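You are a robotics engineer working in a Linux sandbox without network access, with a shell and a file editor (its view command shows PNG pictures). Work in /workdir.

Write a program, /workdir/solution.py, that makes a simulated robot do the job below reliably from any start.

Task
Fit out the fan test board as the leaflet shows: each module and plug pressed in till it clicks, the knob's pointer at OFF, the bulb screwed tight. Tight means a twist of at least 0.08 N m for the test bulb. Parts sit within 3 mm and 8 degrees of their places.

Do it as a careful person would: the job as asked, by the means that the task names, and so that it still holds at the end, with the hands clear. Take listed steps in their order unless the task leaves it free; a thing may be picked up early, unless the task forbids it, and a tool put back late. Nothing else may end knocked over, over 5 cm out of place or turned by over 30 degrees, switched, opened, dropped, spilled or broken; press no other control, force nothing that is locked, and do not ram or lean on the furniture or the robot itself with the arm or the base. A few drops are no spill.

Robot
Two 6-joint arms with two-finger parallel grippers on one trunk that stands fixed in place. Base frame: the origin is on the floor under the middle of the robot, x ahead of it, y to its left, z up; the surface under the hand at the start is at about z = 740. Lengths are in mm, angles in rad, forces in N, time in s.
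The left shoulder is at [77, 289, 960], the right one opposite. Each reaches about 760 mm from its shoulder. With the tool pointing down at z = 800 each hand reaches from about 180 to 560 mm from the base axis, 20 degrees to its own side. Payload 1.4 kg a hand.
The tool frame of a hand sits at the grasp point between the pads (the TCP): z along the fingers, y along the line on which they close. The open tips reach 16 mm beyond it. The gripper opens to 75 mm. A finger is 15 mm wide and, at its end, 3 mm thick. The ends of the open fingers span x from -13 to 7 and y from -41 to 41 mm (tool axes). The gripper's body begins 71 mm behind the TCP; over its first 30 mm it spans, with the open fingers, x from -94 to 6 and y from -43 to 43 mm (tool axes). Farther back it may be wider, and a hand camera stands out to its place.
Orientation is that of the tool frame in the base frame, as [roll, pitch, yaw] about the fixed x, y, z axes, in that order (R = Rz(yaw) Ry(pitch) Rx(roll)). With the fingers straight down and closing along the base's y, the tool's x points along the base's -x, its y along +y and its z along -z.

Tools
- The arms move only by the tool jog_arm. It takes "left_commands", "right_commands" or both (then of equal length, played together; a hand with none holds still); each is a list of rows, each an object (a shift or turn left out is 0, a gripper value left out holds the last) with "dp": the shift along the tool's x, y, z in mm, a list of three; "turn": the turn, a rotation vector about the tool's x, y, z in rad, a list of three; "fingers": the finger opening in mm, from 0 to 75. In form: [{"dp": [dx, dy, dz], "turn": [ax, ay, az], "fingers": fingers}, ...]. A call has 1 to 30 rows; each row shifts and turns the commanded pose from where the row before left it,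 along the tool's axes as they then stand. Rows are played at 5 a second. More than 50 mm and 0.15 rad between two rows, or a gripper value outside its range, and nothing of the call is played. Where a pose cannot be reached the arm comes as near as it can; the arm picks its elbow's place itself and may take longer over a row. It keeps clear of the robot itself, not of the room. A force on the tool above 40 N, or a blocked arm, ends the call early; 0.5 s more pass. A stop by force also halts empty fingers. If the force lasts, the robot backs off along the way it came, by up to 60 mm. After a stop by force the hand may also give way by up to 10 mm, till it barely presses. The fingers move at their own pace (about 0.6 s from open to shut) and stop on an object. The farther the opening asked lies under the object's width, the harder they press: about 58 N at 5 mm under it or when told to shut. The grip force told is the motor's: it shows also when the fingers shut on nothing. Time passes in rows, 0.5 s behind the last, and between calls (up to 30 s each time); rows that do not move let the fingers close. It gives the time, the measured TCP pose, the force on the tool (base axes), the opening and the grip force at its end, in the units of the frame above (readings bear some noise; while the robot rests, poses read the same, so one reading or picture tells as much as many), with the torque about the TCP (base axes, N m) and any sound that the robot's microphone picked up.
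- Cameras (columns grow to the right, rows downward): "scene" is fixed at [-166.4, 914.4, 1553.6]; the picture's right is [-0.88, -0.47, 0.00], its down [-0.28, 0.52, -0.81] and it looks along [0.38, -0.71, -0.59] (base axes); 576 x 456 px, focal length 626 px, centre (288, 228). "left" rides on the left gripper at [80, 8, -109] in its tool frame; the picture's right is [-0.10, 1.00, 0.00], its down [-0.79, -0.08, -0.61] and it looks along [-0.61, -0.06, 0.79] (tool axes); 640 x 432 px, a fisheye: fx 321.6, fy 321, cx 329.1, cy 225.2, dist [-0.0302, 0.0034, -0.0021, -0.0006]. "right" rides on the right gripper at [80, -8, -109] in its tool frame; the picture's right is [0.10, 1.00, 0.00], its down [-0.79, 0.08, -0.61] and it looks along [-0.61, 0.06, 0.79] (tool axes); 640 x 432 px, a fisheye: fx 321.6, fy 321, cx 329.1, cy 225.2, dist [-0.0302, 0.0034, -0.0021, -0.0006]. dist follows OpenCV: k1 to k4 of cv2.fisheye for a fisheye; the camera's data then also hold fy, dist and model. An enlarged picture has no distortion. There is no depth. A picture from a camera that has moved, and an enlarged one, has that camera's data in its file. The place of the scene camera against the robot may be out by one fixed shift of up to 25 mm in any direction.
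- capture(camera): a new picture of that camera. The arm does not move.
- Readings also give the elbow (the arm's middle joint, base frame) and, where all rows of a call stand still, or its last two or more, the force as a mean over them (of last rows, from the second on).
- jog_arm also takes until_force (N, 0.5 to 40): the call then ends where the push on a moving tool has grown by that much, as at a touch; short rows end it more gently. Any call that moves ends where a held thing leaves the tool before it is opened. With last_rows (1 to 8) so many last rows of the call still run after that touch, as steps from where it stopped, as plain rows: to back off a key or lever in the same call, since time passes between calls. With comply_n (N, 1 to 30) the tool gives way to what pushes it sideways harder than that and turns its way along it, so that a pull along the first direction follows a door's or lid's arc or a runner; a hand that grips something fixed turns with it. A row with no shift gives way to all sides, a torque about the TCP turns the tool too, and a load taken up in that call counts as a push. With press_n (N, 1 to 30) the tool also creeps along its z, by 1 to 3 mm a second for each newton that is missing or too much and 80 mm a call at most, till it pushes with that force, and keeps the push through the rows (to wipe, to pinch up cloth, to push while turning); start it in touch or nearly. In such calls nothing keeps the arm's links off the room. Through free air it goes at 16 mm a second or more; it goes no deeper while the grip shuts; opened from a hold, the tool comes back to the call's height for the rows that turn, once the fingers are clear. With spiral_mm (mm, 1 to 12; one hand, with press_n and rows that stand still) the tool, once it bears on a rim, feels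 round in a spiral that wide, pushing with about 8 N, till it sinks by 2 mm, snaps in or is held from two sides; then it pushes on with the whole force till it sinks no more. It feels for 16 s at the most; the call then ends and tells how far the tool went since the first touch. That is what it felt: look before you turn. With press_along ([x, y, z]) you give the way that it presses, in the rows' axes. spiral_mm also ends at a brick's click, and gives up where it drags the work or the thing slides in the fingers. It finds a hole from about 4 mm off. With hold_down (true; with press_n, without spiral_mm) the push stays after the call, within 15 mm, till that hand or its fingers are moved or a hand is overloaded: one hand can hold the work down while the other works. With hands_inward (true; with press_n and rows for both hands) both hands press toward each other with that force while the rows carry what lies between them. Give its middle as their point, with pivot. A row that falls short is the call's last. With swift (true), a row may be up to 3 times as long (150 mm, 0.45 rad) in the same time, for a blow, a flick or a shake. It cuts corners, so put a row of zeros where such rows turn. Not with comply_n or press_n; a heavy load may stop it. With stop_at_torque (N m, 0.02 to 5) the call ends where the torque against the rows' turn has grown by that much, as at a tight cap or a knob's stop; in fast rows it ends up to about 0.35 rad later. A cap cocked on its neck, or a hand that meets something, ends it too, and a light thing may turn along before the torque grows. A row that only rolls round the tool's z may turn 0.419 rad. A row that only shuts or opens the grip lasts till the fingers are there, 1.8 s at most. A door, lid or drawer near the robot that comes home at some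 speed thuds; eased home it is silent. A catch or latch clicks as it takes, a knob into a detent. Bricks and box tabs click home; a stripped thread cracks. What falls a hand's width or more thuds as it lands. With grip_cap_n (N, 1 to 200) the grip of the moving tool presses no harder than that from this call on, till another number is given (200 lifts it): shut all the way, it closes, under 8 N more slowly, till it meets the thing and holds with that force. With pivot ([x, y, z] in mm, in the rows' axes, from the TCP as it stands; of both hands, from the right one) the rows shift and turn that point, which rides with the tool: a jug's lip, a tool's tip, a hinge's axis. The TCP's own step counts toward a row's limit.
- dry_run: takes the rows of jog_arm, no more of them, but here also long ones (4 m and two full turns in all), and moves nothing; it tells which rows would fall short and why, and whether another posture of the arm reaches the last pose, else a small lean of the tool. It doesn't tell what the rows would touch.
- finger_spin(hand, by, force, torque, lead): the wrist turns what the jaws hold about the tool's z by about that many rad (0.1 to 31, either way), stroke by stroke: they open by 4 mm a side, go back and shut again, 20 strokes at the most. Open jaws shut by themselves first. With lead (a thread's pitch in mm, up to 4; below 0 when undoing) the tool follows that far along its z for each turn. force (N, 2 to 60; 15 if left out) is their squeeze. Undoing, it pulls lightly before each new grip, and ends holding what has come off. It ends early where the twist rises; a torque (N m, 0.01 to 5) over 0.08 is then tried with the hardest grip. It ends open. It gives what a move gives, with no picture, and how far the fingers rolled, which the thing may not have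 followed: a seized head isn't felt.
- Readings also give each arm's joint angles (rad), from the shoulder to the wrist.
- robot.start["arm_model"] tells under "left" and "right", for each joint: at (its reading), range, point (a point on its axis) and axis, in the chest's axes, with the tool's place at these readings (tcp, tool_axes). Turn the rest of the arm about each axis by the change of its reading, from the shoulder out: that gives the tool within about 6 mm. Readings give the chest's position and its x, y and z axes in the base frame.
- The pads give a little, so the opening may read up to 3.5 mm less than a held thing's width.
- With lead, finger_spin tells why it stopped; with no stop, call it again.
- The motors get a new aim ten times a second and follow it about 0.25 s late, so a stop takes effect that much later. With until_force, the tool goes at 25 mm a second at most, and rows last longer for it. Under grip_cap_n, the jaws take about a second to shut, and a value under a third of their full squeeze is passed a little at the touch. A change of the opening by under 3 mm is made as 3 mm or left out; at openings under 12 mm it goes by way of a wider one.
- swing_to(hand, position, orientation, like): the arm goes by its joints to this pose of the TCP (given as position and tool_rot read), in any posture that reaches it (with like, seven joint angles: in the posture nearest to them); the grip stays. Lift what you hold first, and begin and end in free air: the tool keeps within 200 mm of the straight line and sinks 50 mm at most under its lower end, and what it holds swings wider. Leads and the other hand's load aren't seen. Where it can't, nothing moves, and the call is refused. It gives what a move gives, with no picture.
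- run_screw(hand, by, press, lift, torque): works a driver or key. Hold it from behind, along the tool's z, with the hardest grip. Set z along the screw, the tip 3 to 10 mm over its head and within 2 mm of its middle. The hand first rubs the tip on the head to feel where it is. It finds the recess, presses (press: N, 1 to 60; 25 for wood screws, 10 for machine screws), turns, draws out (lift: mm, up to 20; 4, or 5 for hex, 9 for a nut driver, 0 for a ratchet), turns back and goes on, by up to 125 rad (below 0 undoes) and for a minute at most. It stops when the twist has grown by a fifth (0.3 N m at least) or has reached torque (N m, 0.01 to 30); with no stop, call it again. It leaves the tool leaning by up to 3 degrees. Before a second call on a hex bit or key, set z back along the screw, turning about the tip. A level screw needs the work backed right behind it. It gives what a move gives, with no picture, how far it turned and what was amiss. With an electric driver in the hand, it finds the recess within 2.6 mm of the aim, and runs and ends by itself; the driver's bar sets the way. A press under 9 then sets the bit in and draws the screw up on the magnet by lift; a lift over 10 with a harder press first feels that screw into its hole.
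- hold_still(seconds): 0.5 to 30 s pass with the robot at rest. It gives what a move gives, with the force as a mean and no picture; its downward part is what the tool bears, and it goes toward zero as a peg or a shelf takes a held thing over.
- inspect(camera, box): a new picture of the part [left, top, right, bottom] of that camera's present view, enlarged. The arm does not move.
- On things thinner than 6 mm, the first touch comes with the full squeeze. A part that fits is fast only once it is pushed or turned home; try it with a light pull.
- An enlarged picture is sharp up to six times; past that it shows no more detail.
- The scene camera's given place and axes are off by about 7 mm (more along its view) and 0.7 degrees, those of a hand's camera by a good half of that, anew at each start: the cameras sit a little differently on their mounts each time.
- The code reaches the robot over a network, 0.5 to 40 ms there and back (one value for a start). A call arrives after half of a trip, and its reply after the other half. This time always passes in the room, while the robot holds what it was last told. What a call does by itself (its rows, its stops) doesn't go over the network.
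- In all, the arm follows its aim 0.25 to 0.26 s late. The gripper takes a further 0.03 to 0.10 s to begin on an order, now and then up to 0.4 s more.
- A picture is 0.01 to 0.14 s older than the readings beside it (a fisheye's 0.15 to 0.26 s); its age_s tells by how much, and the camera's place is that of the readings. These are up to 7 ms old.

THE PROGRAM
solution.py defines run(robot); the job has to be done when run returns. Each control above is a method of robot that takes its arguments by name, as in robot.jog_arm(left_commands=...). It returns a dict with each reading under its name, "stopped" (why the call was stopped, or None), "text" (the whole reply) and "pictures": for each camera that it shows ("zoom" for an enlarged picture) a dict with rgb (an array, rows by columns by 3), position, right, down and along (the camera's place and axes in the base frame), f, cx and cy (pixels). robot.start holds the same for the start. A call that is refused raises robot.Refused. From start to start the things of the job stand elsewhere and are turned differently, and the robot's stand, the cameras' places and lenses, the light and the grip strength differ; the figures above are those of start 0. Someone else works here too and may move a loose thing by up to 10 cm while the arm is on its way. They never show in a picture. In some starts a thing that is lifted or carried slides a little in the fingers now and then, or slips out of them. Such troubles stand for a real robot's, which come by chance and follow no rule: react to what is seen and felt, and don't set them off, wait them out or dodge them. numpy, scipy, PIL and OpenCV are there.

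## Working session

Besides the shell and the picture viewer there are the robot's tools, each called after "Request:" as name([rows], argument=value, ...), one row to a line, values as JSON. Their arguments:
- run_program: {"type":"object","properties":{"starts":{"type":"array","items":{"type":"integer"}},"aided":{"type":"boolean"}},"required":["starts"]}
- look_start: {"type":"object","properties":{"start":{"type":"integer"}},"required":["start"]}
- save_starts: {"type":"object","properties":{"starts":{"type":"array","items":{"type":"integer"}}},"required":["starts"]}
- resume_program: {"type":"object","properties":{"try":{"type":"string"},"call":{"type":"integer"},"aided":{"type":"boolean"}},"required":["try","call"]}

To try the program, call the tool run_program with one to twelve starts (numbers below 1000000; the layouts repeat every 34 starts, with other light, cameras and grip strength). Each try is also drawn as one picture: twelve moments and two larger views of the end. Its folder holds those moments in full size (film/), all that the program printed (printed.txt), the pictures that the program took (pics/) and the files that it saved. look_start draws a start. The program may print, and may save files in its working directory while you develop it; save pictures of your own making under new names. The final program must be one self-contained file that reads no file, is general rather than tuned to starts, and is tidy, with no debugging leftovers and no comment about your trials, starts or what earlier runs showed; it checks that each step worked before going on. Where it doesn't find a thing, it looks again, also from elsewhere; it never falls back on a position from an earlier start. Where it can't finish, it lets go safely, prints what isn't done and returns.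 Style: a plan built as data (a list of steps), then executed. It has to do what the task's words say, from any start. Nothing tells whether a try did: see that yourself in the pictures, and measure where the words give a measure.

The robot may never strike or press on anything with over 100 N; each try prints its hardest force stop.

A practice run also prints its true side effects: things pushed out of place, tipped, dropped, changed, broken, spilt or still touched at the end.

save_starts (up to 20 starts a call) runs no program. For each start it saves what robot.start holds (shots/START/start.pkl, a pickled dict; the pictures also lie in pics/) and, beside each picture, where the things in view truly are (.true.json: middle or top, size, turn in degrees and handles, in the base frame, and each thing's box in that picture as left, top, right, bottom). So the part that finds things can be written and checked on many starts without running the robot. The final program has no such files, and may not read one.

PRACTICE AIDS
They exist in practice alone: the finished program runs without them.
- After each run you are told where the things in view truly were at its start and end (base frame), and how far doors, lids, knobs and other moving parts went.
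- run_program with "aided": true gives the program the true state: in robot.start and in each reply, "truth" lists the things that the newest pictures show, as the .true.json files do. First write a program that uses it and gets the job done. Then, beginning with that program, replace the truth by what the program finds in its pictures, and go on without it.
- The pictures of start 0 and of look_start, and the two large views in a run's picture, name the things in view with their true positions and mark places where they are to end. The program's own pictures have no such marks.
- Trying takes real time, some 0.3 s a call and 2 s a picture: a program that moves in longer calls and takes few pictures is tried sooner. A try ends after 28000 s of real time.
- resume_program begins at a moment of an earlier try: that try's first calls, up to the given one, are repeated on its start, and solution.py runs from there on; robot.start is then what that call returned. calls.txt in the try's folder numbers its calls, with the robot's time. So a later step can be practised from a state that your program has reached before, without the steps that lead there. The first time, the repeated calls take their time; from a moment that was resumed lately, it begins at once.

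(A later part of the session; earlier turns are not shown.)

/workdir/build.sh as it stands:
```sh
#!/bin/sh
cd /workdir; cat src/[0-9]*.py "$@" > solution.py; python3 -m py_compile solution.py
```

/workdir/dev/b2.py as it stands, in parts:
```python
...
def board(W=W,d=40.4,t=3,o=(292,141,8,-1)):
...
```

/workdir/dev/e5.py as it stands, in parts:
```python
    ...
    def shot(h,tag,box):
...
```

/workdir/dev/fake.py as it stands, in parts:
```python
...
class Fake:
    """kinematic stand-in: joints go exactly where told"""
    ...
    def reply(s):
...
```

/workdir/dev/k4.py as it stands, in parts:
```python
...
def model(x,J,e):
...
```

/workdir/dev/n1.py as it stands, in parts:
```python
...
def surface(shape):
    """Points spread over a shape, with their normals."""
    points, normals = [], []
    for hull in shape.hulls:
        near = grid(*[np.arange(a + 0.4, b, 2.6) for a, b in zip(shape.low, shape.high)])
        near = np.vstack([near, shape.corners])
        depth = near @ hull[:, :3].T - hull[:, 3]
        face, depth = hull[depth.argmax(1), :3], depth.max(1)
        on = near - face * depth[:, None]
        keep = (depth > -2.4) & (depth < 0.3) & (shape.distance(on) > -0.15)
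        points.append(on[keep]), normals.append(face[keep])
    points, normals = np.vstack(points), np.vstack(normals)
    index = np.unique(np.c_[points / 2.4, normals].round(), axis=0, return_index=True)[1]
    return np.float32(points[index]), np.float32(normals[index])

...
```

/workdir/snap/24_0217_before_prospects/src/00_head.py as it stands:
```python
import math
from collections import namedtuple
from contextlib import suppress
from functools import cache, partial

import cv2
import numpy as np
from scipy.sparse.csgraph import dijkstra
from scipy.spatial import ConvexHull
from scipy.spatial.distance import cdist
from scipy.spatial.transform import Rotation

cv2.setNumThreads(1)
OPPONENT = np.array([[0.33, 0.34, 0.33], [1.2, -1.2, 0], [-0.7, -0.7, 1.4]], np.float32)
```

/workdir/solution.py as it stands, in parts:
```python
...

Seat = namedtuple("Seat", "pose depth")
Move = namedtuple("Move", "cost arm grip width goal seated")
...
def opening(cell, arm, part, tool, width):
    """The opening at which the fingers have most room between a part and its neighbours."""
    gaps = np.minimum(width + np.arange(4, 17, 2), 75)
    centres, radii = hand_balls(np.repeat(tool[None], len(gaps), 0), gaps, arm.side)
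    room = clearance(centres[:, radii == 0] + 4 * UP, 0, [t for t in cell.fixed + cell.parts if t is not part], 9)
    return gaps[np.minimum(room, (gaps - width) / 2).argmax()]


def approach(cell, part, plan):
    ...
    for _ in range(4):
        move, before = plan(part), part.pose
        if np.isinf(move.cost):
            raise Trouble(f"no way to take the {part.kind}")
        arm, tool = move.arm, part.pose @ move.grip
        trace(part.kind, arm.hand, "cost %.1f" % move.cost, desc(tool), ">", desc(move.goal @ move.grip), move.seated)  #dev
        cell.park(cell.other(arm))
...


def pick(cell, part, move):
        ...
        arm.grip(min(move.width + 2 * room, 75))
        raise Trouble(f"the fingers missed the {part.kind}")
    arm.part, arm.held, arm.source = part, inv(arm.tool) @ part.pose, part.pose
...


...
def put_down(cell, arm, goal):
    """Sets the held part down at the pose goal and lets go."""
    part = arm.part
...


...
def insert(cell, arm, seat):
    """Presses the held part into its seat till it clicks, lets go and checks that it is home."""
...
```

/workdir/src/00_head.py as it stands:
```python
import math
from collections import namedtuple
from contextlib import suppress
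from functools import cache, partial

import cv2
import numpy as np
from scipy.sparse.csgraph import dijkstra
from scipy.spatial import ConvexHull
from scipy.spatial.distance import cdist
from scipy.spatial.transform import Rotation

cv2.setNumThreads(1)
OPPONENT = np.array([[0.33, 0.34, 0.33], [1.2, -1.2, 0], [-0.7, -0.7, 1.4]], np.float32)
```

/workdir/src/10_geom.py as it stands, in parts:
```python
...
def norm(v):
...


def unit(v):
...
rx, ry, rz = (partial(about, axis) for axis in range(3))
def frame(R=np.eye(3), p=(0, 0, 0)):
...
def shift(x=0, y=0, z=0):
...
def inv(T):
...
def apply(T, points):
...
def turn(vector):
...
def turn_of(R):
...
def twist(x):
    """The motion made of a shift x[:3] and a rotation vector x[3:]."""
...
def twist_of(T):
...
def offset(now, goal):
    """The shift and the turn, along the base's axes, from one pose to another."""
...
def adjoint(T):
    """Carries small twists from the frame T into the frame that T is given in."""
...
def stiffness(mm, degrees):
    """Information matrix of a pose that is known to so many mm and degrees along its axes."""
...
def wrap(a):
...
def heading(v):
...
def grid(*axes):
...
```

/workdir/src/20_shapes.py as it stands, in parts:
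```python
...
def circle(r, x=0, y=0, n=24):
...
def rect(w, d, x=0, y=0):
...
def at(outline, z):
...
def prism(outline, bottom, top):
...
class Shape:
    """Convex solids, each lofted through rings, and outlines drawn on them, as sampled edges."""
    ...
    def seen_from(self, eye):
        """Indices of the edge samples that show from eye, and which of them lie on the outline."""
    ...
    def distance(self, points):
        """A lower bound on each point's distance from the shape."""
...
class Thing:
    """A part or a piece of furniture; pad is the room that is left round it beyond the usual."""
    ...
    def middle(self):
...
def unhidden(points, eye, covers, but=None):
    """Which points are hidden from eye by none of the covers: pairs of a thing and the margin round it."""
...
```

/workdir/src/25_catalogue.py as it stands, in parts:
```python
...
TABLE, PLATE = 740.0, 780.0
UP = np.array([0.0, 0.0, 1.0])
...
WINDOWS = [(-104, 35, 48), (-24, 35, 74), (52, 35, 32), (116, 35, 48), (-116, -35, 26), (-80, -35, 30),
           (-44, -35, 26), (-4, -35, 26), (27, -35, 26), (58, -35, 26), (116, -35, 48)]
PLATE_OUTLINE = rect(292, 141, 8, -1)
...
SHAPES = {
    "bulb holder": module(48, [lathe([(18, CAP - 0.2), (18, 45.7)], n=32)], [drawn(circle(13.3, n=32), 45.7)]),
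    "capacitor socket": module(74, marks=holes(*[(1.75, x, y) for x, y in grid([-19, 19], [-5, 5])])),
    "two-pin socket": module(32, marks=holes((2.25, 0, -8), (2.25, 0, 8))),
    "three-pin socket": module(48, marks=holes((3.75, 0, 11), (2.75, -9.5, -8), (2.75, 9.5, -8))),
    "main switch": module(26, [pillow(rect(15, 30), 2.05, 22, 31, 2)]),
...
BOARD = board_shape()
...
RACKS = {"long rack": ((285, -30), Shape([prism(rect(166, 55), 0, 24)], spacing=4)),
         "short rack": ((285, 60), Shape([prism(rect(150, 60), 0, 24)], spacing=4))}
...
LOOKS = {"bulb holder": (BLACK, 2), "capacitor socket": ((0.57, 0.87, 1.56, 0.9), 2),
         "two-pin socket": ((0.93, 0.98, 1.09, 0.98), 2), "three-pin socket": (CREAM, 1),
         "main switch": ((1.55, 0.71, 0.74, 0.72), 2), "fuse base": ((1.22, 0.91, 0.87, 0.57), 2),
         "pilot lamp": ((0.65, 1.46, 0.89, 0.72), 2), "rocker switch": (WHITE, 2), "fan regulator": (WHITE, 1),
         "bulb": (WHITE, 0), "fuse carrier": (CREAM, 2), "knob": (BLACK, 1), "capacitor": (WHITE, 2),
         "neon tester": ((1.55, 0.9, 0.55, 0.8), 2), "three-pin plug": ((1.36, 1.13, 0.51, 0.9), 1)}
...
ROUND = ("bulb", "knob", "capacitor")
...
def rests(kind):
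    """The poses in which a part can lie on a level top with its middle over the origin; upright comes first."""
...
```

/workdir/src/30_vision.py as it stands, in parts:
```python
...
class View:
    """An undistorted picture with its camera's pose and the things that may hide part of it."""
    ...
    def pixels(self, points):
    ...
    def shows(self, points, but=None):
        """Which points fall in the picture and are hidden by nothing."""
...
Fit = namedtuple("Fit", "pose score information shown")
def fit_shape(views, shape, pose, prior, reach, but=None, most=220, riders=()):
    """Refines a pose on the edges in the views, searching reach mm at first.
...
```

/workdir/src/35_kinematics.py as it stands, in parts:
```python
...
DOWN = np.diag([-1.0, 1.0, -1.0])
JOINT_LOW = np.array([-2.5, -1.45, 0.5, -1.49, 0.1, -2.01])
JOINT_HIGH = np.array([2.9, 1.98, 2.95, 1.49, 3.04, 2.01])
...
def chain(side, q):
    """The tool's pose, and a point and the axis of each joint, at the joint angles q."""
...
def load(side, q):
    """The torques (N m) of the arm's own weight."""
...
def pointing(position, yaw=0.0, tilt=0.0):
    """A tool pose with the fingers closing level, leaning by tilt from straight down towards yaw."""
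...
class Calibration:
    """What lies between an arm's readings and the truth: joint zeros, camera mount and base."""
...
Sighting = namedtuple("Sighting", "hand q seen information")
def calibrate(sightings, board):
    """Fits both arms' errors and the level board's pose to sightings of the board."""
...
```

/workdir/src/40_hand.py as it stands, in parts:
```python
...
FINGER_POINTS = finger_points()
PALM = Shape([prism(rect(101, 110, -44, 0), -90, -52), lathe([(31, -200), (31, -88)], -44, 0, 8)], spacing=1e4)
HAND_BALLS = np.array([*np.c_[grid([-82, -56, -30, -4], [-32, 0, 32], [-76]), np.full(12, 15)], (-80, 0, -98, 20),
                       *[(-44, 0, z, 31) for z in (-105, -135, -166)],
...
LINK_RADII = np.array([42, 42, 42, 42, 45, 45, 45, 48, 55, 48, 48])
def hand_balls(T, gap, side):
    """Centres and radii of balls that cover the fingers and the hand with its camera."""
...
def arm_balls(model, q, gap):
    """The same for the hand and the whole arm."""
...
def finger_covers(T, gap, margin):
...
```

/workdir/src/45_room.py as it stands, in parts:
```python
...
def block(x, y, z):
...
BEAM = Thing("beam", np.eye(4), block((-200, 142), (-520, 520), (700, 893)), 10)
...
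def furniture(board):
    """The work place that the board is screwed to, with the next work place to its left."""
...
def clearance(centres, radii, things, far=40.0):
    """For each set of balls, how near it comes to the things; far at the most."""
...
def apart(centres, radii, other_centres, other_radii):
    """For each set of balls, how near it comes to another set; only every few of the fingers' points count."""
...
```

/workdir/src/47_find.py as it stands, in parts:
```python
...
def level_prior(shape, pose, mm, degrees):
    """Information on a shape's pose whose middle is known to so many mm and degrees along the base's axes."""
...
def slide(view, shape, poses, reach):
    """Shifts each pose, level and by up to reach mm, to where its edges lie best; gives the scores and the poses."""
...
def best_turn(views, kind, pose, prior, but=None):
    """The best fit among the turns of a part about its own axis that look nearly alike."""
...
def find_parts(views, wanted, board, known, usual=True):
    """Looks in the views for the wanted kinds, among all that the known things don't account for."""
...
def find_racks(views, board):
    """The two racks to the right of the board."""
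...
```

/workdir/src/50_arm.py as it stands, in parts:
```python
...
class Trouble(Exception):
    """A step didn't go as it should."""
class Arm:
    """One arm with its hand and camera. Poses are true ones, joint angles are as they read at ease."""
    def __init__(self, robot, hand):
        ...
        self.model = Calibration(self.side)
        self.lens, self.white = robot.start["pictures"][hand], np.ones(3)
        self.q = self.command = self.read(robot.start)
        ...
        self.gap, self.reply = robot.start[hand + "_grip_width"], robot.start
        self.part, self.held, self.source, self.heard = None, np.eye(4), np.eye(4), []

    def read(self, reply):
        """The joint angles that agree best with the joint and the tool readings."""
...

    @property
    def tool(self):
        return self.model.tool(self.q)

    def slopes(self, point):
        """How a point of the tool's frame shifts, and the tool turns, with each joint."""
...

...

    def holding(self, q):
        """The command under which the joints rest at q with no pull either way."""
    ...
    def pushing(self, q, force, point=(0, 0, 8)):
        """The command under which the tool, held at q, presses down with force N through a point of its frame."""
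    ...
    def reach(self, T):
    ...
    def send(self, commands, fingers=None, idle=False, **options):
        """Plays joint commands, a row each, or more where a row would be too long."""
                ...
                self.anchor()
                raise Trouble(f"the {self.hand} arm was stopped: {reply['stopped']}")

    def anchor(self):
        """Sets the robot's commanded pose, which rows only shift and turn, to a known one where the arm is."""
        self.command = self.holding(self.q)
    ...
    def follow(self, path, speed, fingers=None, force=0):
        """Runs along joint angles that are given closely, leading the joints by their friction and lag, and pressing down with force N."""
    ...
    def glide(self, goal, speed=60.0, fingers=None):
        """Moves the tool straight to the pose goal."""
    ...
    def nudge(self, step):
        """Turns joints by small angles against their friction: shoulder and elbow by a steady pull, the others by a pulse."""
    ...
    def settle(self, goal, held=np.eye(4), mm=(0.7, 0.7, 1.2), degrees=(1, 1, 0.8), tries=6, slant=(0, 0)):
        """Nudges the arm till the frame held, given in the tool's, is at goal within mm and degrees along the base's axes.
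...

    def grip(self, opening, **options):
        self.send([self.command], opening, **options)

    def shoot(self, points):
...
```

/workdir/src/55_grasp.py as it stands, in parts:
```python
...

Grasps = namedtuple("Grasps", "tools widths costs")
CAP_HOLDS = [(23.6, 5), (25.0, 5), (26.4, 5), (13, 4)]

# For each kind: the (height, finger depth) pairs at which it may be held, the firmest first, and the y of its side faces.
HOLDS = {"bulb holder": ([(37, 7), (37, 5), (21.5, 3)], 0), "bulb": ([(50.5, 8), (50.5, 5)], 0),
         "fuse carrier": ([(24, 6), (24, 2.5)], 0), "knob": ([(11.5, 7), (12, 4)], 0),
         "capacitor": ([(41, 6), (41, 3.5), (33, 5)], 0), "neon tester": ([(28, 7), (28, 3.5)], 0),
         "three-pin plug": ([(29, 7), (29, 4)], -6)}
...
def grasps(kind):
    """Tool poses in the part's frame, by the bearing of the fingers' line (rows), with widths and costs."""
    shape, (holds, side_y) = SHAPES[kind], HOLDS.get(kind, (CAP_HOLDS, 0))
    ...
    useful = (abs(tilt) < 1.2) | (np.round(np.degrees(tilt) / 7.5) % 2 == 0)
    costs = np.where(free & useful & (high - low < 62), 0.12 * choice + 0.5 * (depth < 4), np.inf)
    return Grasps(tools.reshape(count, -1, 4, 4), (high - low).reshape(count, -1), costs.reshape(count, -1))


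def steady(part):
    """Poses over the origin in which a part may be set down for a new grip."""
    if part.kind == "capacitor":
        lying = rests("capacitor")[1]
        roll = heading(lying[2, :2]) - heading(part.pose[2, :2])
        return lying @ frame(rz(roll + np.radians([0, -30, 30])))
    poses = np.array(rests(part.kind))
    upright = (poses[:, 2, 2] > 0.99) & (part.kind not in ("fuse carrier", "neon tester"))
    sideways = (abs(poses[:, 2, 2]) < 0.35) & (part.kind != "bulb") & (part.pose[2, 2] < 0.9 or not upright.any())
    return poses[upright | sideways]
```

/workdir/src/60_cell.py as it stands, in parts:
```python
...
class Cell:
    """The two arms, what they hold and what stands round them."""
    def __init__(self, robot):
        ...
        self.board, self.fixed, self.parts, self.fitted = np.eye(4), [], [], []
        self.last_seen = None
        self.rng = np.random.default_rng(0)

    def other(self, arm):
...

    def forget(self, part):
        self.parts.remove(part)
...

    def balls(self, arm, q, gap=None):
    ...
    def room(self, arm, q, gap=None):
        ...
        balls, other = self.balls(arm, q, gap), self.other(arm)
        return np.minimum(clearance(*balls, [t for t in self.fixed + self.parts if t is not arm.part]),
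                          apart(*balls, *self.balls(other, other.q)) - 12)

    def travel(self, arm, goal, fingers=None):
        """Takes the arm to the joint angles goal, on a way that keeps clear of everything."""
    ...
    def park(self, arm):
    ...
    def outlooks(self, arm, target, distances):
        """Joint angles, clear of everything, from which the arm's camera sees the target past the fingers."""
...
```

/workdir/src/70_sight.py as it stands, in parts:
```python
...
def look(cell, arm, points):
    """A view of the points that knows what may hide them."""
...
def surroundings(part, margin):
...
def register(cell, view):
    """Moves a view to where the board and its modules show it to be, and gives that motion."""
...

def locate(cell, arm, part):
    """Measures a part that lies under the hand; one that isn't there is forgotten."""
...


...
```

```bash
cd /workdir && ./snap.sh before_prospects2 >/dev/null; python3 - <<'EOF'
import re
def sub(path, old, new):
    s=open(path).read(); assert s.count(old)==1,(path,old,s.count(old)); open(path,'w').write(s.replace(old,new))
sub('src/40_hand.py','HAND_BALLS = ','CAMERA = Shape([prism(rect(112, 40, 44, 0), -131, -106)], spacing=1e4)\nHAND_BALLS = ')
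s=open('src/40_hand.py').read().rstrip('\n')+'''


def hands_apart(givers, gaps, taker, gap):
    """How near two hands come while one goes in to the pose taker, and the other leaves each of the poses givers."""
    hand = [t for t, _ in finger_covers(np.eye(4), gap + 4, 0)] + [Thing("camera", np.eye(4), CAMERA)]
    room = np.full(len(givers), 15.0)
    for come, go in ((0, 0), (14, 0), (0, 14), (35, 0), (0, 35)):
        clear = room > 4
        if clear.any():
            poses = shift(z=come) @ inv(taker) @ givers[clear] @ shift(z=-go)
            room[clear] = np.minimum(room[clear], clearance(*hand_balls(poses, gaps[clear] + 4, 0), hand, 15))
    return room


'''
open('src/40_hand.py','w').write(s)
sub('src/55_grasp.py','(26.4, 5), (13, 4)]','(26.4, 5), (10, 4)]')
sub('src/55_grasp.py','"bulb": ([(50.5, 8), (50.5, 5)], 0)','"bulb": ([(50.5, 8), (50.5, 5), (26, 6)], 0)')
sub('src/55_grasp.py','[(41, 6), (41, 3.5), (33, 5)]','[(43, 6), (43, 3.5), (33, 5), (21, 5)]')
sub('src/55_grasp.py','''    costs = np.where(free & useful & (high - low < 62), 0.12 * choice + 0.5 * (depth < 4), np.inf)
    return Grasps(tools.reshape(count, -1, 4, 4), (high - low).reshape(count, -1), costs.reshape(count, -1))
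''','''    widths = np.where(free & useful & (high - low < 74.5), high - low, np.inf)
    return Grasps(tools, widths, 0.12 * choice + 0.5 * (depth < 4) + 1.5 * (widths > WIDE), count)
''')
sub('src/55_grasp.py','"tools widths costs")','"tools widths costs bearings")\nWIDE = 70')
sub('src/55_grasp.py','''"""Tool poses in the part's frame, by the bearing of the fingers' line (rows), with widths and costs."""''','''"""Tool poses in the part's frame, ordered by the bearing of the fingers' line, with widths and costs."""''')
s=open('src/55_grasp.py').read()
s=s[:s.index('def steady')]+'''def steady(part):
    """Poses over the origin in which a part may be set down for a new grip."""
    poses = np.array(rests(part.kind))
    upright = (poses[:, 2, 2] > 0.99) & (part.kind not in ("fuse carrier", "capacitor"))
    sideways = (abs(poses[:, 2, 2]) < 0.6) & (part.pose[2, 2] < 0.9 or not upright.any())
    if part.kind in ROUND:
        poses[sideways] = poses[sideways] @ frame(rz(heading(poses[sideways, 2, :2]) - heading(part.pose[2, :2])))
    return poses[upright | sideways]


'''
open('src/55_grasp.py','w').write(s)
sub('src/60_cell.py','''    def forget(self''','''    def around(self, part):
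        return [t for t in self.fixed + self.parts if t is not part]

    def holder(self, part):
        return next((arm for arm in self.arms if arm.part is part), None)

    def forget(self''')
sub('src/60_cell.py','[t for t in self.fixed + self.parts if t is not arm.part]),\n                          apart','self.around(arm.part)), apart')
EOF
cat > src/05_plan.py <<'EOF'
# The leaflet's order: each part's kind, its place on the board, how high its foot ends above the plate, and how deep it goes in.
Step = namedtuple("Step", "kind x y z depth")
PLAN = [Step("bulb holder", -104, 35, -16, 16), Step("capacitor socket", -24, 35, -16, 16),
        Step("two-pin socket", 52, 35, -16, 16), Step("three-pin socket", 116, 35, -16, 16),
        Step("main switch", -116, -35, -16, 16), Step("fuse base", -80, -35, -16, 16), Step("pilot lamp", -44, -35, -16, 16),
        Step("rocker switch", -4, -35, -16, 16), Step("rocker switch", 27, -35, -16, 16), Step("rocker switch", 58, -35, -16, 16),
        Step("fan regulator", 116, -35, -16, 16),
        Step("bulb", -104, 35, 11, 14),
        Step("fuse carrier", -80, -35, -2, 13), Step("knob", 116, -35, 11.5, 10.5),
        Step("capacitor", -43, 35, -1, 12), Step("capacitor", -5, 35, -1, 12),
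        Step("neon tester", 52, 35, -5.2, 16.2), Step("three-pin plug", 116, 35, -5.3, 16.3)]


EOF
cat > src/62_fetch.py <<'EOF'
# ---------------------------------------------------------------- grips for parts that lie far off or hemmed in

Grip = namedtuple("Grip", "cost arm tool width back")
FETCH = 10.0


def spare(*q):
    """How far each joint stays from its limits in all of these postures."""
    return np.minimum(np.subtract(q, JOINT_LOW), JOINT_HIGH - q).min(0)


def way_up(tools):
    """The steepest way up that runs along the pads."""
    return unit(UP - tools[..., :3, 1] * tools[..., 2:3, 1])


@cache
def surface(shape):
    """Points spread over a shape, with their normals."""
    near = np.vstack([grid(*[np.arange(a + 0.4, b, 2.6) for a, b in zip(shape.low, shape.high)]), shape.corners])
    found = []
    for hull in shape.hulls:
        depth = near @ hull[:, :3].T - hull[:, 3]
        normals, depth = hull[depth.argmax(1), :3], depth.max(1)
        points = near - normals * depth[:, None]
        found.append(np.c_[points, normals][(depth > -2.4) & (depth < 0.3) & (shape.distance(points) > -0.15)])
    found = np.vstack(found)
    found = np.float32(found[np.unique((found / np.repeat([2.4, 1], 3)).round(), axis=0, return_index=True)[1]])
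    return found[:, :3], found[:, 3:]


def pinch(part, tools):
    """For each tool pose: how far aside the part lies between the pads, its width there, and how well they would hold it, in mm."""
    points, normals = surface(part.shape)
    back = np.float32(inv(tools) @ part.pose)
    x, y, z = (back[:, k, :3] @ points.T + back[:, k, 3:] for k in range(3))
    facing = back[:, 1, :3] @ normals.T
    inside = np.minimum(np.minimum(16 - z, 6.5 - x), 0.73 * (x + 6.5 + 0.93 * (16 - z)))
    ends, depths, places = [], [], []
    for sign in (1, -1):
        end = np.where(inside > -1.5, sign * y, -99).max(1)
        firm = np.minimum(np.minimum(inside, z + 18), np.minimum(40 * (sign * facing - 0.84), 2 * (sign * y - end[:, None]) + 7)).clip(None, 4.5)
        weights = np.maximum(firm - firm.max(1, keepdims=True) + 1, 0)
        ends.append(end)
        depths.append(firm.max(1))
        places.append(np.c_[(weights * x).sum(1), (weights * z).sum(1)] / weights.sum(1)[:, None])
    width = ends[0] + ends[1]
    return (ends[0] - ends[1]) / 2, width, np.minimum(np.minimum(*depths), 9 - 18 * norm(places[0] - places[1]) / np.maximum(width, 8))


def evolve(rng, rate, seeds, spread):
    """Breeds from the seeds the one that rates highest."""
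    merits = np.concatenate([rate(batch) for batch in np.array_split(seeds, 1 + len(seeds) // 1500)])
    for generation in range(8):
        best = np.argsort(-merits)[:60]
        young = np.repeat(seeds[best], 12, 0)
        young = young + rng.normal(size=young.shape) * spread * 0.75 ** generation
        seeds, merits = np.vstack([seeds[best], young]), np.r_[merits[best], rate(young)]
    return seeds[merits.argmax()], merits.max()


def fetch_grip(rng, arm, part, things, shunned=()):
    """The grip, in any direction, that has the widest margins in hold, room and reach."""
    def poses(x):
        return frame(rz(x[:, 3]) @ ry(-x[:, 4]) @ DOWN @ rz(x[:, 5]), part.middle + x[:, :3]) @ shift(z=-12)

    def rate(x):
        tools, merits = poses(x), np.full(len(x), -np.inf)
        index = np.flatnonzero(np.isfinite(arm.model.joints(tools)).all(1))
        aside, width, hold = pinch(part, tools[index])
        tools = tools[index] @ shift(y=aside.clip(-40, 40))
        q, above = arm.model.joints(np.array([tools, frame(p=45 * way_up(tools)) @ tools]))
        good = (spare(q, above).min(1) > 0) & (hold > -8)
        if good.any():
            centres, radii = arm_balls(arm.model, q[good], width[good] + 5)
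            fingers = clearance(centres[:, radii == 0], 0, things, 8)
            body = clearance(centres[:, radii > 0], radii[radii > 0], things + [part], 12)
            margins = np.c_[hold[good] - 2, fingers, 0.6 * (body - 1), 60 * spare(q, above)[good].min(1), (72 - width[good]) / 2]
            merits[index[good]] = (-np.log(np.exp(-1.5 * margins).sum(1)) / 1.5 - 0.4 * tools[good, 2, 1] ** 2
                                   - 0.4 * aversion(shunned, arm, inv(part.pose) @ tools[good]))
        return merits

    points = apply(part.pose, rng.choice(surface(part.shape)[0], 9000)) - part.middle
    bearing = heading(part.middle - [60, 300 * arm.side, 0])
    seeds = np.c_[points, rng.normal(bearing, 0.8, 9000), rng.uniform(0, 1.25, 9000), rng.normal(0, 1, 9000)]
    x, merit = evolve(rng, rate, seeds, np.array([4, 4, 3, 0.15, 0.1, 0.15]))
    tool = poses(x[None])
    aside, width, _ = pinch(part, tool)
    return Grip(FETCH - merit, arm, inv(part.pose) @ tool[0] @ shift(y=aside[0]), width[0], way_up(tool[0]))


def aversion(shunned, arm, tools):
    """How much the tool poses are like grips that have failed."""
    return sum(2 * np.exp(-norm(tools[:, :3, :3] - grip.tool[:3, :3]).sum(1) / 0.7) for grip in shunned if grip.arm is arm)


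EOF
cat > src/65_plan.py <<'EOF'
# ---------------------------------------------------------------- choosing grips

Seat = namedtuple("Seat", "pose depth")
REGRIP, HAND_OVER = 3.0, 3.5


def slant_costs(tools):
    return 0.9 * np.arccos(np.clip(-tools[..., 2, 2], -1, 1)) ** 2 + 4 * tools[..., 2, 1] ** 2


def grip_costs(things, arm, tools, widths, depth=0, slack=0.0):
    """How awkward it is for the arm to come straight down to each of the tool poses: on the table, or so deep into a seat."""
    costs = np.full(tools.shape[:-2], np.inf)
    index = np.nonzero(((tools[..., 2, 2] < -0.31) & (abs(tools[..., 2, 1]) < 0.36) | (slack > 0)) & np.isfinite(widths))
    q, above = arm.model.joints(np.array([tools[index], shift(z=depth + 22 if depth else 45) @ tools[index]]))
    left = spare(q, above)
    good = left.min(1) > 0.04 - 0.012 * slack
    index, q, left = tuple(k[good] for k in index), q[good], left[good]
    for chunk in np.array_split(np.arange(len(q)), 1 + len(q) // 1500):
        where = tuple(k[chunk] for k in index)
        gaps = np.minimum(np.broadcast_to(widths, costs.shape)[where] + (4 if depth else 8), 78)
        centres, radii = arm_balls(arm.model, q[chunk], gaps)
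        fingers = clearance(centres[:, radii == 0], 0, things, 8)
        sideways = clearance(centres[:, radii == 0] + 5 * UP, 0, things, 8)
        body = clearance(centres[:, radii > 0], radii[radii > 0], things, 20)
        cost = (slant_costs(tools[where]) + 0.6 * np.exp(-left[chunk] / 0.15).sum(1) + 1.5 * np.exp(-sideways / 2.5)
                + 1.2 * np.exp(-body / 7) + 2.5 * (depth > 0) * np.maximum(0.95 - q[chunk, 2], 0))
        costs[where] = np.where((fingers + slack > 1.5) & (body + slack > 3), cost, np.inf)
    return costs


def seatings(cell, arm, seat):
    """The held part's poses in its seat that look alike, and what each costs in the grip that it is in."""
    goals = seat.pose @ frame(rz(np.linspace(0, 2 * np.pi, LOOKS[arm.part.kind][1] or 24, endpoint=False)))
    return goals, grip_costs(cell.around(arm.part), arm, goals @ inv(arm.held), arm.gap, seat.depth, 2.5)


def free_spots(cell, part):
    """A few places on the table, spread out, with room for a part and the fingers."""
    places = apply(cell.board, at(grid(np.arange(-300, 301, 15), np.arange(-225, 60, 15)), TABLE - PLATE + 16))
    room = clearance(places[:, None], part.shape.radius, [t for t in cell.around(part) if t.kind != "table"], 45)
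    merit = np.where(room > 6, room - 0.25 * np.maximum(abs(places[:, 0] - 390) - 50, 0) - 0.06 * abs(places[:, 1]), -np.inf)
    chosen = []
    while len(chosen) < 5 and np.isfinite(merit.max()):
        chosen.append(places[merit.argmax()] * [1, 1, 0] + TABLE * UP)
        merit[norm(places[:, :2] - chosen[-1][:2]) < 70] = -np.inf
    return np.array(chosen)


def meeting(cell, giver, grip):
    """A pose in the air at which the other hand can take the held part with that grip, or None."""
    poses = frame(Rotation.from_quat(cell.rng.normal(size=(12000, 4))).as_matrix(), cell.rng.uniform([290, -80, 865], [420, 80, 950], (12000, 3)))
    costs, joints = 0.004 * poses[:, 2, 3], []
    for arm, tool in ((giver, inv(giver.held)), (grip.arm, grip.tool)):
        joints.append(arm.model.joints(np.array([poses @ tool, poses @ tool @ shift(z=-45)])))
        costs = costs + np.exp(-spare(*joints[-1]) / 0.25).sum(1) + 0.3 * (poses @ tool)[:, 2, 2]
    for k in np.argsort(costs)[:min(60, np.isfinite(costs).sum())]:
        (mine, radii), (theirs, _) = (arm_balls(arm.model, q[:, k], np.full(2, 60)) for arm, q in zip((giver, grip.arm), joints))
        links = len(LINK_RADII)
        if (clearance(np.r_[mine, theirs], radii, cell.around(giver.part)).min() > 22
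                and min(apart(a, radii, b[0, -links:], radii[-links:]).min() for a, b in ((mine, theirs), (theirs, mine))) > 25):
            return poses[k]
    return None


class Prospects:
    """What it costs to get a part into its seat from each way of holding it: at once, by the other hand, or by way of the table."""

    def __init__(self, cell, part, seat):
        self.cell, self.part, self.seat, self.things = cell, part, seat, cell.around(part)
        self.tools, self.widths, self.costs, bearings = grasps(part.kind)
        self.seated = np.array([grip_costs(self.things, arm, seat.pose @ self.tools, self.widths, seat.depth) for arm in cell.arms])
        order = LOOKS[part.kind][1] or bearings
        self.ends = np.tile(self.seated.reshape(2, order, -1).min(1), order)

    def grip(self, totals):
        a, g = np.unravel_index(totals.argmin(), totals.shape)
        return Grip(totals[a, g], self.cell.arms[a], self.tools[g], self.widths[g], UP)

    def takers(self, giver):
        """The grips in which the other hand would best seat the part."""
        taker = self.cell.other(giver)
        costs = np.where(self.widths < WIDE, self.ends[self.cell.arms.index(taker)] + self.costs, np.inf)
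        best = np.argsort(costs)[:min(40, np.isfinite(costs).sum())]
        return [Grip(costs[g] + HAND_OVER, taker, self.tools[g], self.widths[g], None) for g in best]

    def handing(self, giver, tools, widths):
        """What a hand-over costs from each of the giver's grips (columns) to each of the taker's, as far as that is worth knowing."""
        takers = self.takers(giver)
        costs = np.full((len(takers) + 1, len(tools)), np.inf)
        for row, grip in zip(costs, takers):
            open_ = np.isfinite(widths) & ((costs.min(0) > grip.cost + 0.3) | (len(tools) == 1))
            room = hands_apart(tools[open_], widths[open_], grip.tool, grip.width)
            row[open_] = np.where(room > 4, grip.cost + 2 * np.exp((4 - room) / 3), np.inf)
        return costs

    def onward(self, wanted):
        """What it costs to seat the part without setting it down, from the wanted grips."""
        costs = self.ends.copy()
        for row, arm, these in zip(costs, self.cell.arms, wanted & (self.ends > HAND_OVER + 1)):
            row[these] = np.minimum(row[these], self.handing(arm, self.tools[these], self.widths[these]).min(0))
        return costs

    def on_table(self, places, costs):
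        """Adds what it costs to hold the part at each of the places, which lie alike, for the most promising grips."""
        totals = np.full((len(places),) + costs.shape, np.inf, np.float32)
        for a, arm in enumerate(self.cell.arms):
            promise = costs[a] + slant_costs(places[0] @ self.tools) + 0 * self.widths.clip(0, 99)
            best = np.argsort(promise)[:min(40, np.isfinite(promise).sum())]
            totals[:, a, best] = costs[a, best] + grip_costs(self.things, arm, places[:, None] @ self.tools[best], self.widths[best])
        return totals

    @cached_property
    def places(self):
        """For each way in which the part may be set down: poses on the table, and what it costs to go on from them."""
        stands = np.array([frame(rz(np.arange(12) * np.pi / 6), spot) for spot in free_spots(self.cell, self.part)]).reshape(-1, 4, 4)
        places = []
        for rest in steady(self.part) if len(stands) else ():
            tools = rest @ self.tools
            level = (slant_costs(tools) < 1.1) & (abs(tools[:, 2, 1]) < 0.15) & np.isfinite(self.widths)
            costs = np.where(level, self.onward(level & (rest[2, 2] < 0.9)) + self.costs, np.inf)
            places.append((stands @ rest, REGRIP + np.minimum(self.on_table(stands @ rest, costs).min((1, 2)), 13 - 3 * rest[2, 2])))
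        return places

    def best_grip(self, shunned, hovering=None, seating=True):
        """The best grip on the part where it lies; that under a hovering hand is preferred. Without seating, it is only to be moved."""
        tools, totals = self.part.pose @ self.tools, np.full(self.ends.shape, np.inf)
        picks = np.array([self.costs + grip_costs(self.things, arm, tools, self.widths) + aversion(shunned, arm, self.tools)
                          - (arm is hovering) * np.exp(-norm(tools[:, :3, :3] - arm.tool[:3, :3]).sum(1) / 0.8) for arm in self.cell.arms])
        if seating:
            totals = picks + self.ends
        if totals.min() > REGRIP + 1.2 and picks.min() < 6:
            if seating:
                totals = picks + self.onward(picks < picks.min() + 3)
            if totals.min() > HAND_OVER + 3.5 or self.part.pose[2, 2] > 0.9:
                for poses, left in self.places:
                    totals = np.minimum(totals, (self.on_table(poses, picks) + left[:, None, None]).min(0))
        if np.isfinite(totals.min()):
            return self.grip(totals)
        return min((fetch_grip(self.cell.rng, arm, self.part, self.things, shunned) for arm in self.cell.arms), key=lambda grip: grip.cost)

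    def best_place(self, arm):
        """The cost and the pose of the best place to set the held part down."""
        options = [(np.inf, None)]
        for poses, left in self.places:
            costs = left + grip_costs(self.things, arm, poses @ inv(arm.held), arm.gap, 0, 2.5)
            options.append((costs.min(), poses[costs.argmin()]))
        return min(options, key=lambda option: option[0])

    def best_meeting(self, arm):
        """The cost, the taker's grip and the pose of the best hand-over of the held part."""
        takers, costs = self.takers(arm), self.handing(arm, inv(arm.held)[None], np.array([arm.gap + 1.5]))[:, 0]
        for k in np.argsort(costs)[:min(6, np.isfinite(costs).sum())]:
            pose = meeting(self.cell, arm, takers[k])
            if pose is not None:
                return costs[k], takers[k], pose
        return np.inf, None, None


EOF
sed -i 's/from functools import cache, partial/from functools import cache, cached_property, partial/' src/00_head.py
cat > dev/g1.py <<'EOF'
from dev.fake import *
def cell_for(k):
    b,R,F,E,A=pickle.load(open(f'/workdir/tmp/found{k}.pkl','rb'));c=Cell(Fake(k));c.board=b
    for a in c.arms:a.model=Calibration(a.side,E[a.hand])
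    c.fixed=furniture(b)+[Thing(n,p,RACKS[n][1]) for n,p in R];c.parts=[Thing(n,p) for n,p in F];return c
def desc(T):
    z=T[:3,2];return '%d@%d%s'%(np.degrees(np.arccos(min(1,-z[2]))),np.degrees(heading(z)) if z[2]>-.999 else np.degrees(heading(-T[:3,0])),'h' if T[2,0]>.05 else '')
def hold(arm,part,g): arm.part,arm.held,arm.gap=part,inv(g.tool),g.width-1.5
if __name__=='__main__':
  for k in [int(a) for a in sys.argv[1:]]:
    c=cell_for(k);done=[];t=time.time();out=[]
    for s in PLAN:
        t1=time.time();seat=Seat(c.board@shift(s.x,s.y,s.z),s.depth);o=s.kind[:9]+':';easy=True
        part=min((p for p in c.parts if p.kind==s.kind and p not in done),key=lambda p:norm(p.middle-[380,-100,750]))
        for hop in range(6):
            P=Prospects(c,part,seat);arm=c.holder(part)
            if not arm:
                g=P.best_grip([]);arm=g.arm;fetch=g.back is not UP
                o+=' %s%s%.1f[%s w%d]'%('fetch' if fetch else '',arm.hand[0].upper(),FETCH-g.cost if fetch else g.cost,desc(part.pose@g.tool),g.width if g.width<99 else 0)
                if fetch and g.cost>FETCH: o+=' FAIL';easy=False;break
                easy&=not fetch and g.width<WIDE;hold(arm,part,g)
            goals,costs=seatings(c,arm,seat);cs=costs.min()
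            ch,g,M=P.best_meeting(arm) if cs>REGRIP+1 else (np.inf,0,0);cp,place=P.best_place(arm) if cs>REGRIP+1 and (ch>HAND_OVER+2.5 or part.pose[2,2]>.9) else (np.inf,0)
            if np.isinf(min(cs,ch,cp)): o+=' STUCK';easy=False;break
            if cs<=min(ch,cp): o+=' seat%.1f[%s]'%(cs,desc(goals[costs.argmin()]@inv(arm.held)));easy&=cs<3;break
            easy=False
            if ch<cp: o+=' hand%.1f[%s+%s]'%(ch,desc(M@inv(arm.held)),desc(M@g.tool));arm.part=None;hold(g.arm,part,g);part.pose=M
            else: o+=' put%.1f'%cp;arm.part=None;part.pose=place
        for a in c.arms:a.part=None
        part.pose=seat.pose;done.append(part)
        if not easy: out.append(o+' %.0fs'%(time.time()-t1))
    print(k,c.board[:2,3].round(),'%.0fs\n  '%(time.time()-t),'\n   '.join(out))
EOF
python3 -m dev.g1 8 0 7 2>&1 | tail -50
```

```text
8 [476.  30.] 12s
   fuse carr: fetchL2.5[24@4 w39] hand4.5[69@-84+54@64] seat0.6[37@0] 5s
   capacitor: R5.1[30@-15 w24] hand4.3[60@74+63@-76] seat0.3[22@0] 1s
   capacitor: R5.9[36@18 w24] hand4.4[75@28+59@-105h] seat0.3[22@0] 1s
0 [478.  24.] 22s
   three-pin: L3.9[3@-171 w48] put3.7 R0.6[14@90 w48] seat0.3[14@0] 1s
   fuse carr: fetchL2.5[2@-130 w21] hand6.0[45@-115h+41@47h] seat1.1[59@0] 7s
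   knob: L4.3[14@12h w24] put3.5 R0.3[0@-30 w24] seat0.2[0@119] 3s
   capacitor: fetchL2.2[24@-35 w43] put5.3 L1.9[30@-130h w23] seat1.1[59@14] 7s
7 [577.  34.] 7s
   capacitor: L2.8[37@-68 w74] seat0.6[37@0] 0s
   three-pin: L4.6[3@-1 w48] put4.5 R1.3[37@59 w48] seat0.6[37@0] 1s
   capacitor: R4.8[16@71h w23] hand4.1[55@110h+52@-18] seat0.5[37@-14] 1s
   capacitor: fetchR-3.5[54@55 w22] FAIL 3s
   three-pin: R5.9[36@-1 w38] put5.0 R1.2[37@119 w38] seat0.5[37@0] 0s
```

```bash
cd /workdir && python3 - <<'EOF'
def sub(path, old, new):
    s=open(path).read(); assert s.count(old)==1,(path,old,s.count(old)); open(path,'w').write(s.replace(old,new))
sub('src/50_arm.py','''        self.part, self.held, self.source, self.heard = None, np.eye(4), np.eye(4), []
''','''        self.part, self.held, self.pinched, self.strikes, self.heard = None, np.eye(4), 0.0, 0, []
''')
sub('src/50_arm.py','''    def slopes(self''','''    @property
    def slipped(self):
        return self.part is not None and self.gap < self.pinched - 7

    def slopes(self''')
sub('src/50_arm.py','''                raise Trouble(f"the {self.hand} arm was stopped: {reply['stopped']}")
''','''                raise Trouble(f"the {self.hand} arm was stopped: {reply['stopped']}")
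            if self.slipped:
                raise Trouble(f"the {self.part.kind} has slipped out")
''')
sub('src/50_arm.py','''    def grip(self, opening, **options):
        self.send([self.command], opening, **options)
''','''    def grip(self, opening, force=200):
        self.send([self.command], np.clip(opening, 0, 75), grip_cap_n=force)
''')
s=open('src/70_sight.py').read()
s=s[:s.index('def locate')]+'''def vantage(cell, arm, points, distances, liking, but=None):
    """Sets the arm's camera where it sees most of the points, if it can; liking rates the directions to look from."""
    target, other = points.mean(0), cell.other(arm)
    q = cell.outlooks(arm, target, distances)
    eyes = (arm.model.tool(q) @ arm.model.mount)[:, :3, 3]
    merit = liking(unit(eyes - target)) - norm(eyes - target) / 400 - 0.15 * abs(q - arm.q).max(1)
    covers = finger_covers(other.tool, other.gap, 3) + [(t, 0.4) for t in cell.parts + cell.fixed if t.kind in (*SHAPES, "board")]
    centres, radii = cell.balls(other, other.q)
    for k in np.argsort(-merit)[:120]:
        free = (cdist(np.linspace(target, eyes[k], 12), centres[radii > 0]) - radii[radii > 0]).min() > 5
        merit[k] += 2 * free * unhidden(points, eyes[k], covers, but).mean()
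    for k in np.argsort(-merit)[:3]:
        with suppress(Trouble):
            cell.travel(arm, q[k], 0)
            trace("vantage %.2f" % merit[k], arm.hand, unit(eyes[k] - target), norm(eyes[k] - target).round())  #dev
            return True
    return False


def locate(cell, arm, part):
    """Measures a part that lies in view; one that isn't there is forgotten."""
    view = look(cell, arm, surroundings(part, 22))
    fit = fit_shape([view], part.shape, part.pose, level_prior(part.shape, part.pose, (5, 5, 1.2), (3, 3, 8)), 7, but=part)
    if fit.score < 0.6:
        pose = slide(view, part.shape, part.pose[None], 18)[1][0]
        fit = max(fit, fit_shape([view], part.shape, pose, level_prior(part.shape, pose, (4, 4, 1.2), (3, 3, 12)), 5, but=part),
                  key=lambda fit: fit.score)
    trace("locate %.2f shown %.2f" % (fit.score, fit.shown), deg6(offset(part.pose, fit.pose)))  #dev
    if fit.score < 0.45:
        cell.forget(part)
        raise Trouble(f"the {part.kind} isn't where it was")
    part.pose = best_turn([view], part.kind, fit.pose, level_prior(part.shape, fit.pose, (3, 3, 1), (3, 3, 8)), part).pose


def fit_held(arm, views, tool, turns=False):
    """Measures where the part sits in the fingers, which may have let it slide; with turns, also how it is turned."""
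    part = arm.part
    A = adjoint(shift(z=-11) @ arm.held)
    spread = np.linalg.inv(A.T @ stiffness((3, 0.8, 3), (1.2, 5, 1.2)) @ A)
    spread[5, 5] += 0.03 * (part.kind in ("knob", "capacitor"))
    prior = np.linalg.inv(spread)
    fit = fit_shape(views, part.shape, tool @ arm.held, prior, 3.5, but=part)
    for least, slips in ((0.58, grid([-6, 0, 6], [0, 7], [-0.25, 0, 0.25])), (0.48, grid([-10, 0, 10], [-4, 4, 12], np.arange(-1.2, 1.3, 0.3)))):
        if fit.score < least:
            poses = tool @ shift(slips[:, 0], 0, slips[:, 1] + 11) @ frame(ry(slips[:, 2])) @ shift(z=-11) @ arm.held
            fit = max([fit] + [fit_shape(views, part.shape, pose, prior, 5, but=part, most=120) for pose in poses],
                      key=lambda other: other.score * min(other.shown + 0.6, 1))
    if turns:
        fit = best_turn(views, part.kind, fit.pose, prior, part)
    trace("held %.2f shown %.2f" % (fit.score, fit.shown), deg6(offset(arm.held, inv(tool) @ fit.pose)))  #dev
    if fit.score < 0.4:
        raise Trouble(f"the {part.kind} isn't seen in the fingers")
    arm.held, part.pose = inv(tool) @ fit.pose, fit.pose


def check_held(cell, arm):
    fit_held(arm, [look(cell, arm, surroundings(arm.part, 15))], arm.tool)


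def sight(cell, arm, watching):
    """Measures the held part against the board, and gives its pose in the frame of the tool as that reads."""
    part = arm.part
    views = [look(cell, eye, surroundings(part, 45)) for eye in [arm, cell.other(arm)][:1 + watching]]
    tool = register(cell, views[0]) @ arm.tool
    part.pose = tool @ arm.held
    if watching:
        register(cell, views[1])
    fit_held(arm, views, tool, watching)
    return inv(arm.tool) @ part.pose


def watch(cell, arm):
    """Sets the other hand's camera where it sees the held part's foot from another side, if it can."""
    part = arm.part
    foot = part.shape.corners[part.shape.corners[:, 2] < 0.1]
    foot = apply(part.pose, foot[::1 + len(foot) // 8] - UP)
    own = unit(apply(arm.tool, arm.model.mount[:3, 3]) - foot.mean(0))
    return vantage(cell, cell.other(arm), np.vstack([foot, foot - 14 * UP * (part.pose[2, 3] > PLATE + 26)]), [190, 260, 340],
                   lambda rays: norm(np.cross(rays, own)) - 0.4 * abs(rays[:, 2] - 0.4))


def measure_seated(cell, arm, part, seat):
    """Measures a part that stands in its seat; gives its height over its goal, and the motion from true poses to the arm's readings."""
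    view = look(cell, arm, surroundings(part, 45))
    motion, A, wobble = register(cell, view), adjoint(shift(z=-10)), 6 if part.kind == "bulb" else 0.7
    prior = A.T @ stiffness((0.4, 0.4, 4), (wobble, wobble, 1)) @ A
    goal, fit = nearest_twin(part, seat), Fit(None, 0, None, 0)
    for leans in ([0], [-0.12, 0, 0.12]):
        if fit.score < 0.58:
            x, y, z = grid(leans, leans, np.arange(0, 13, 3)).T
            starts = goal @ shift(z=z + 10) @ frame(rx(x * wobble / 6) @ ry(y * wobble / 6)) @ shift(z=-10)
            fit = max((fit_shape([view], part.shape, start, prior, 2.5, but=part, most=160) for start in starts), key=lambda fit: fit.score)
    trace("in seat %.2f shown %.2f" % (fit.score, fit.shown), deg6(offset(goal, fit.pose)))  #dev
    if fit.score < 0.35:
        raise Trouble(f"the {part.kind} isn't seen in its seat")
    part.pose = fit.pose
    return (fit.pose - goal)[2, 3], inv(motion)


'''
open('src/70_sight.py','w').write(s)
sub('src/65_plan.py','''def seatings(cell, arm, seat):
    """The held part's poses in its seat that look alike, and what each costs in the grip that it is in."""
    goals = seat.pose @ frame(rz(np.linspace(0, 2 * np.pi, LOOKS[arm.part.kind][1] or 24, endpoint=False)))
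''','''def twins(part, seat):
    """The part's poses in its seat that look alike."""
    return seat.pose @ frame(rz(np.linspace(0, 2 * np.pi, LOOKS[part.kind][1] or 24, endpoint=False)))


def nearest_twin(part, seat):
    return max(twins(part, seat), key=lambda goal: goal[:3, 0] @ part.pose[:3, 0])


def in_seat(part, seat):
    off = offset(nearest_twin(part, seat), part.pose)
    return norm(off[:2]) < 5 and off[2] < seat.depth - 2 and norm(off[3:]) < 0.3


def seatings(cell, arm, seat):
    """The held part's poses in its seat, and what each costs in the grip that it is in."""
    goals = twins(arm.part, seat)
''')
sub('src/65_plan.py','''    def takers(self''','''    def screwing_grip(self):
        """The grip on the seated part from which a hand can best turn it clockwise."""
        costs = (self.seated + 3 * self.costs).reshape(2, 24, -1)
        strokes = [np.max([np.roll(costs, k, 1) for k in range(rows)], 0) + 0.6 * (6 - rows) for rows in (3, 4, 5, 6)]
        return self.grip(np.min(strokes, 0).reshape(2, -1))

    def takers(self''')
EOF
cat > src/75_hands.py <<'EOF'
# ---------------------------------------------------------------- taking, handing over and laying down

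def squeeze(part):
    return 25 if part.kind == "bulb" else 200


def opening(cell, arm, part, tool, width):
    """The opening at which the fingers have most room between a part and its neighbours."""
    gaps = np.minimum(width + np.arange(4, 17, 2), 75)
    centres, radii = hand_balls(np.repeat(tool[None], len(gaps), 0), gaps, arm.side)
    room = clearance(centres[:, radii == 0] + 4 * UP, 0, cell.around(part), 9)
    return gaps[np.minimum(room, (gaps - width) / 2).argmax()]


def hover(cell, part, grip):
    """Brings a hand, open, to where it starts for a grip."""
    arm, tool = grip.arm, part.pose @ grip.tool
    cell.travel(arm, arm.reach(frame(p=45 * grip.back) @ tool), opening(cell, arm, part, tool, grip.width))


def straddle(arm, part, tool):
    """Gets the fingers round a part that is as wide as they open: one goes down first, and shoves the part against itself."""
    across, tips = tool[:3, 1], apply(tool, [0, 0, 14])
    lift = apply(part.pose, part.shape.corners)[:, 2].max() - apply(tool, FINGER_POINTS)[:, 2].min() - 0.5
    rolled = frame(turn(0.14 * np.cross(UP, across)), tips + lift * UP + 3.5 * across) @ frame(p=-tips) @ tool
    arm.glide(shift(z=14) @ rolled)
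    arm.settle(shift(z=14) @ rolled, mm=(1, 1, 3), degrees=(1, 1, 2), tries=3)
    arm.glide(rolled, 35)
    arm.settle(rolled, mm=(1.5, 1.5, 1), degrees=(1, 1, 2), tries=3)
    trace("rolled", deg6(offset(rolled, arm.tool)))  #dev
    arm.glide(frame(p=-8 * across) @ rolled, 20)
    trace("shoved", deg6(offset(frame(p=-8 * across) @ rolled, arm.tool)))  #dev
    part.pose = frame(p=-7 * across) @ part.pose
    arm.glide(frame(p=-7.5 * across) @ tool, 20)


def close_on(part, grip, force):
    """Goes in from where the hand hovers and grips the part."""
    arm, tool, wide = grip.arm, part.pose @ grip.tool, grip.arm.gap
    if grip.width > WIDE:
        straddle(arm, part, tool)
    else:
        near = frame(p=np.clip((arm.tool - tool)[:3, 3] @ grip.back, 0, 17) * grip.back) @ tool
        arm.glide(near)
        arm.settle(near, mm=max(0.15 * (wide - grip.width), 0.6) + 3 * abs(grip.back), degrees=(2, 2, 2), tries=3)
        arm.glide(tool, 35)
    short = arm.settle(part.pose @ grip.tool, mm=(1.3, 1.3, 1), degrees=(2.5, 2.5, 2.5), tries=3)
    trace("at grip", deg6(offset(part.pose @ grip.tool, arm.tool)), arm.gap, grip.width)  #dev
    if short > 4:
        raise Trouble(f"the fingers can't get round the {part.kind}")
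    arm.grip(grip.width - 14, force)
    if not -5.5 < arm.gap - grip.width < 2.5:
        trace("gap", arm.gap)  #dev
        arm.grip(wide)
        raise Trouble(f"the fingers missed the {part.kind}")
    astray = twist_of(inv(arm.tool) @ part.pose @ grip.tool) * [1, 0, 1, 0, 1, 0]
    arm.part, arm.held, arm.pinched, arm.strikes = part, twist(astray) @ inv(grip.tool), arm.gap, 0


def take(cell, part, choose):
    """Hovers over a part and measures it till the grip that choose gives suits where it lies; then picks it up."""
    grip, measured = choose(None), False
    for _ in range(5):
        arm, tool = grip.arm, part.pose @ grip.tool
        trace(part.kind, arm.hand, "cost %.1f" % grip.cost, desc(tool), "w%.0f" % grip.width, "" if grip.back is UP else "FETCH")  #dev
        cell.park(cell.other(arm))
        eye = apply(tool, arm.model.mount[:3, 3]) + 45 * grip.back
        points = apply(part.pose, part.shape.points[part.shape.seen_from(apply(inv(part.pose), eye))[0][::5]])
        hidden = unhidden(points, eye, [(t, -1) for t in cell.around(part)]).mean() < 0.55
        if not (hidden and not measured and vantage(cell, arm, points, [220, 300], lambda rays: rays[:, 2], part)):
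            hover(cell, part, grip)
            if hidden and measured:
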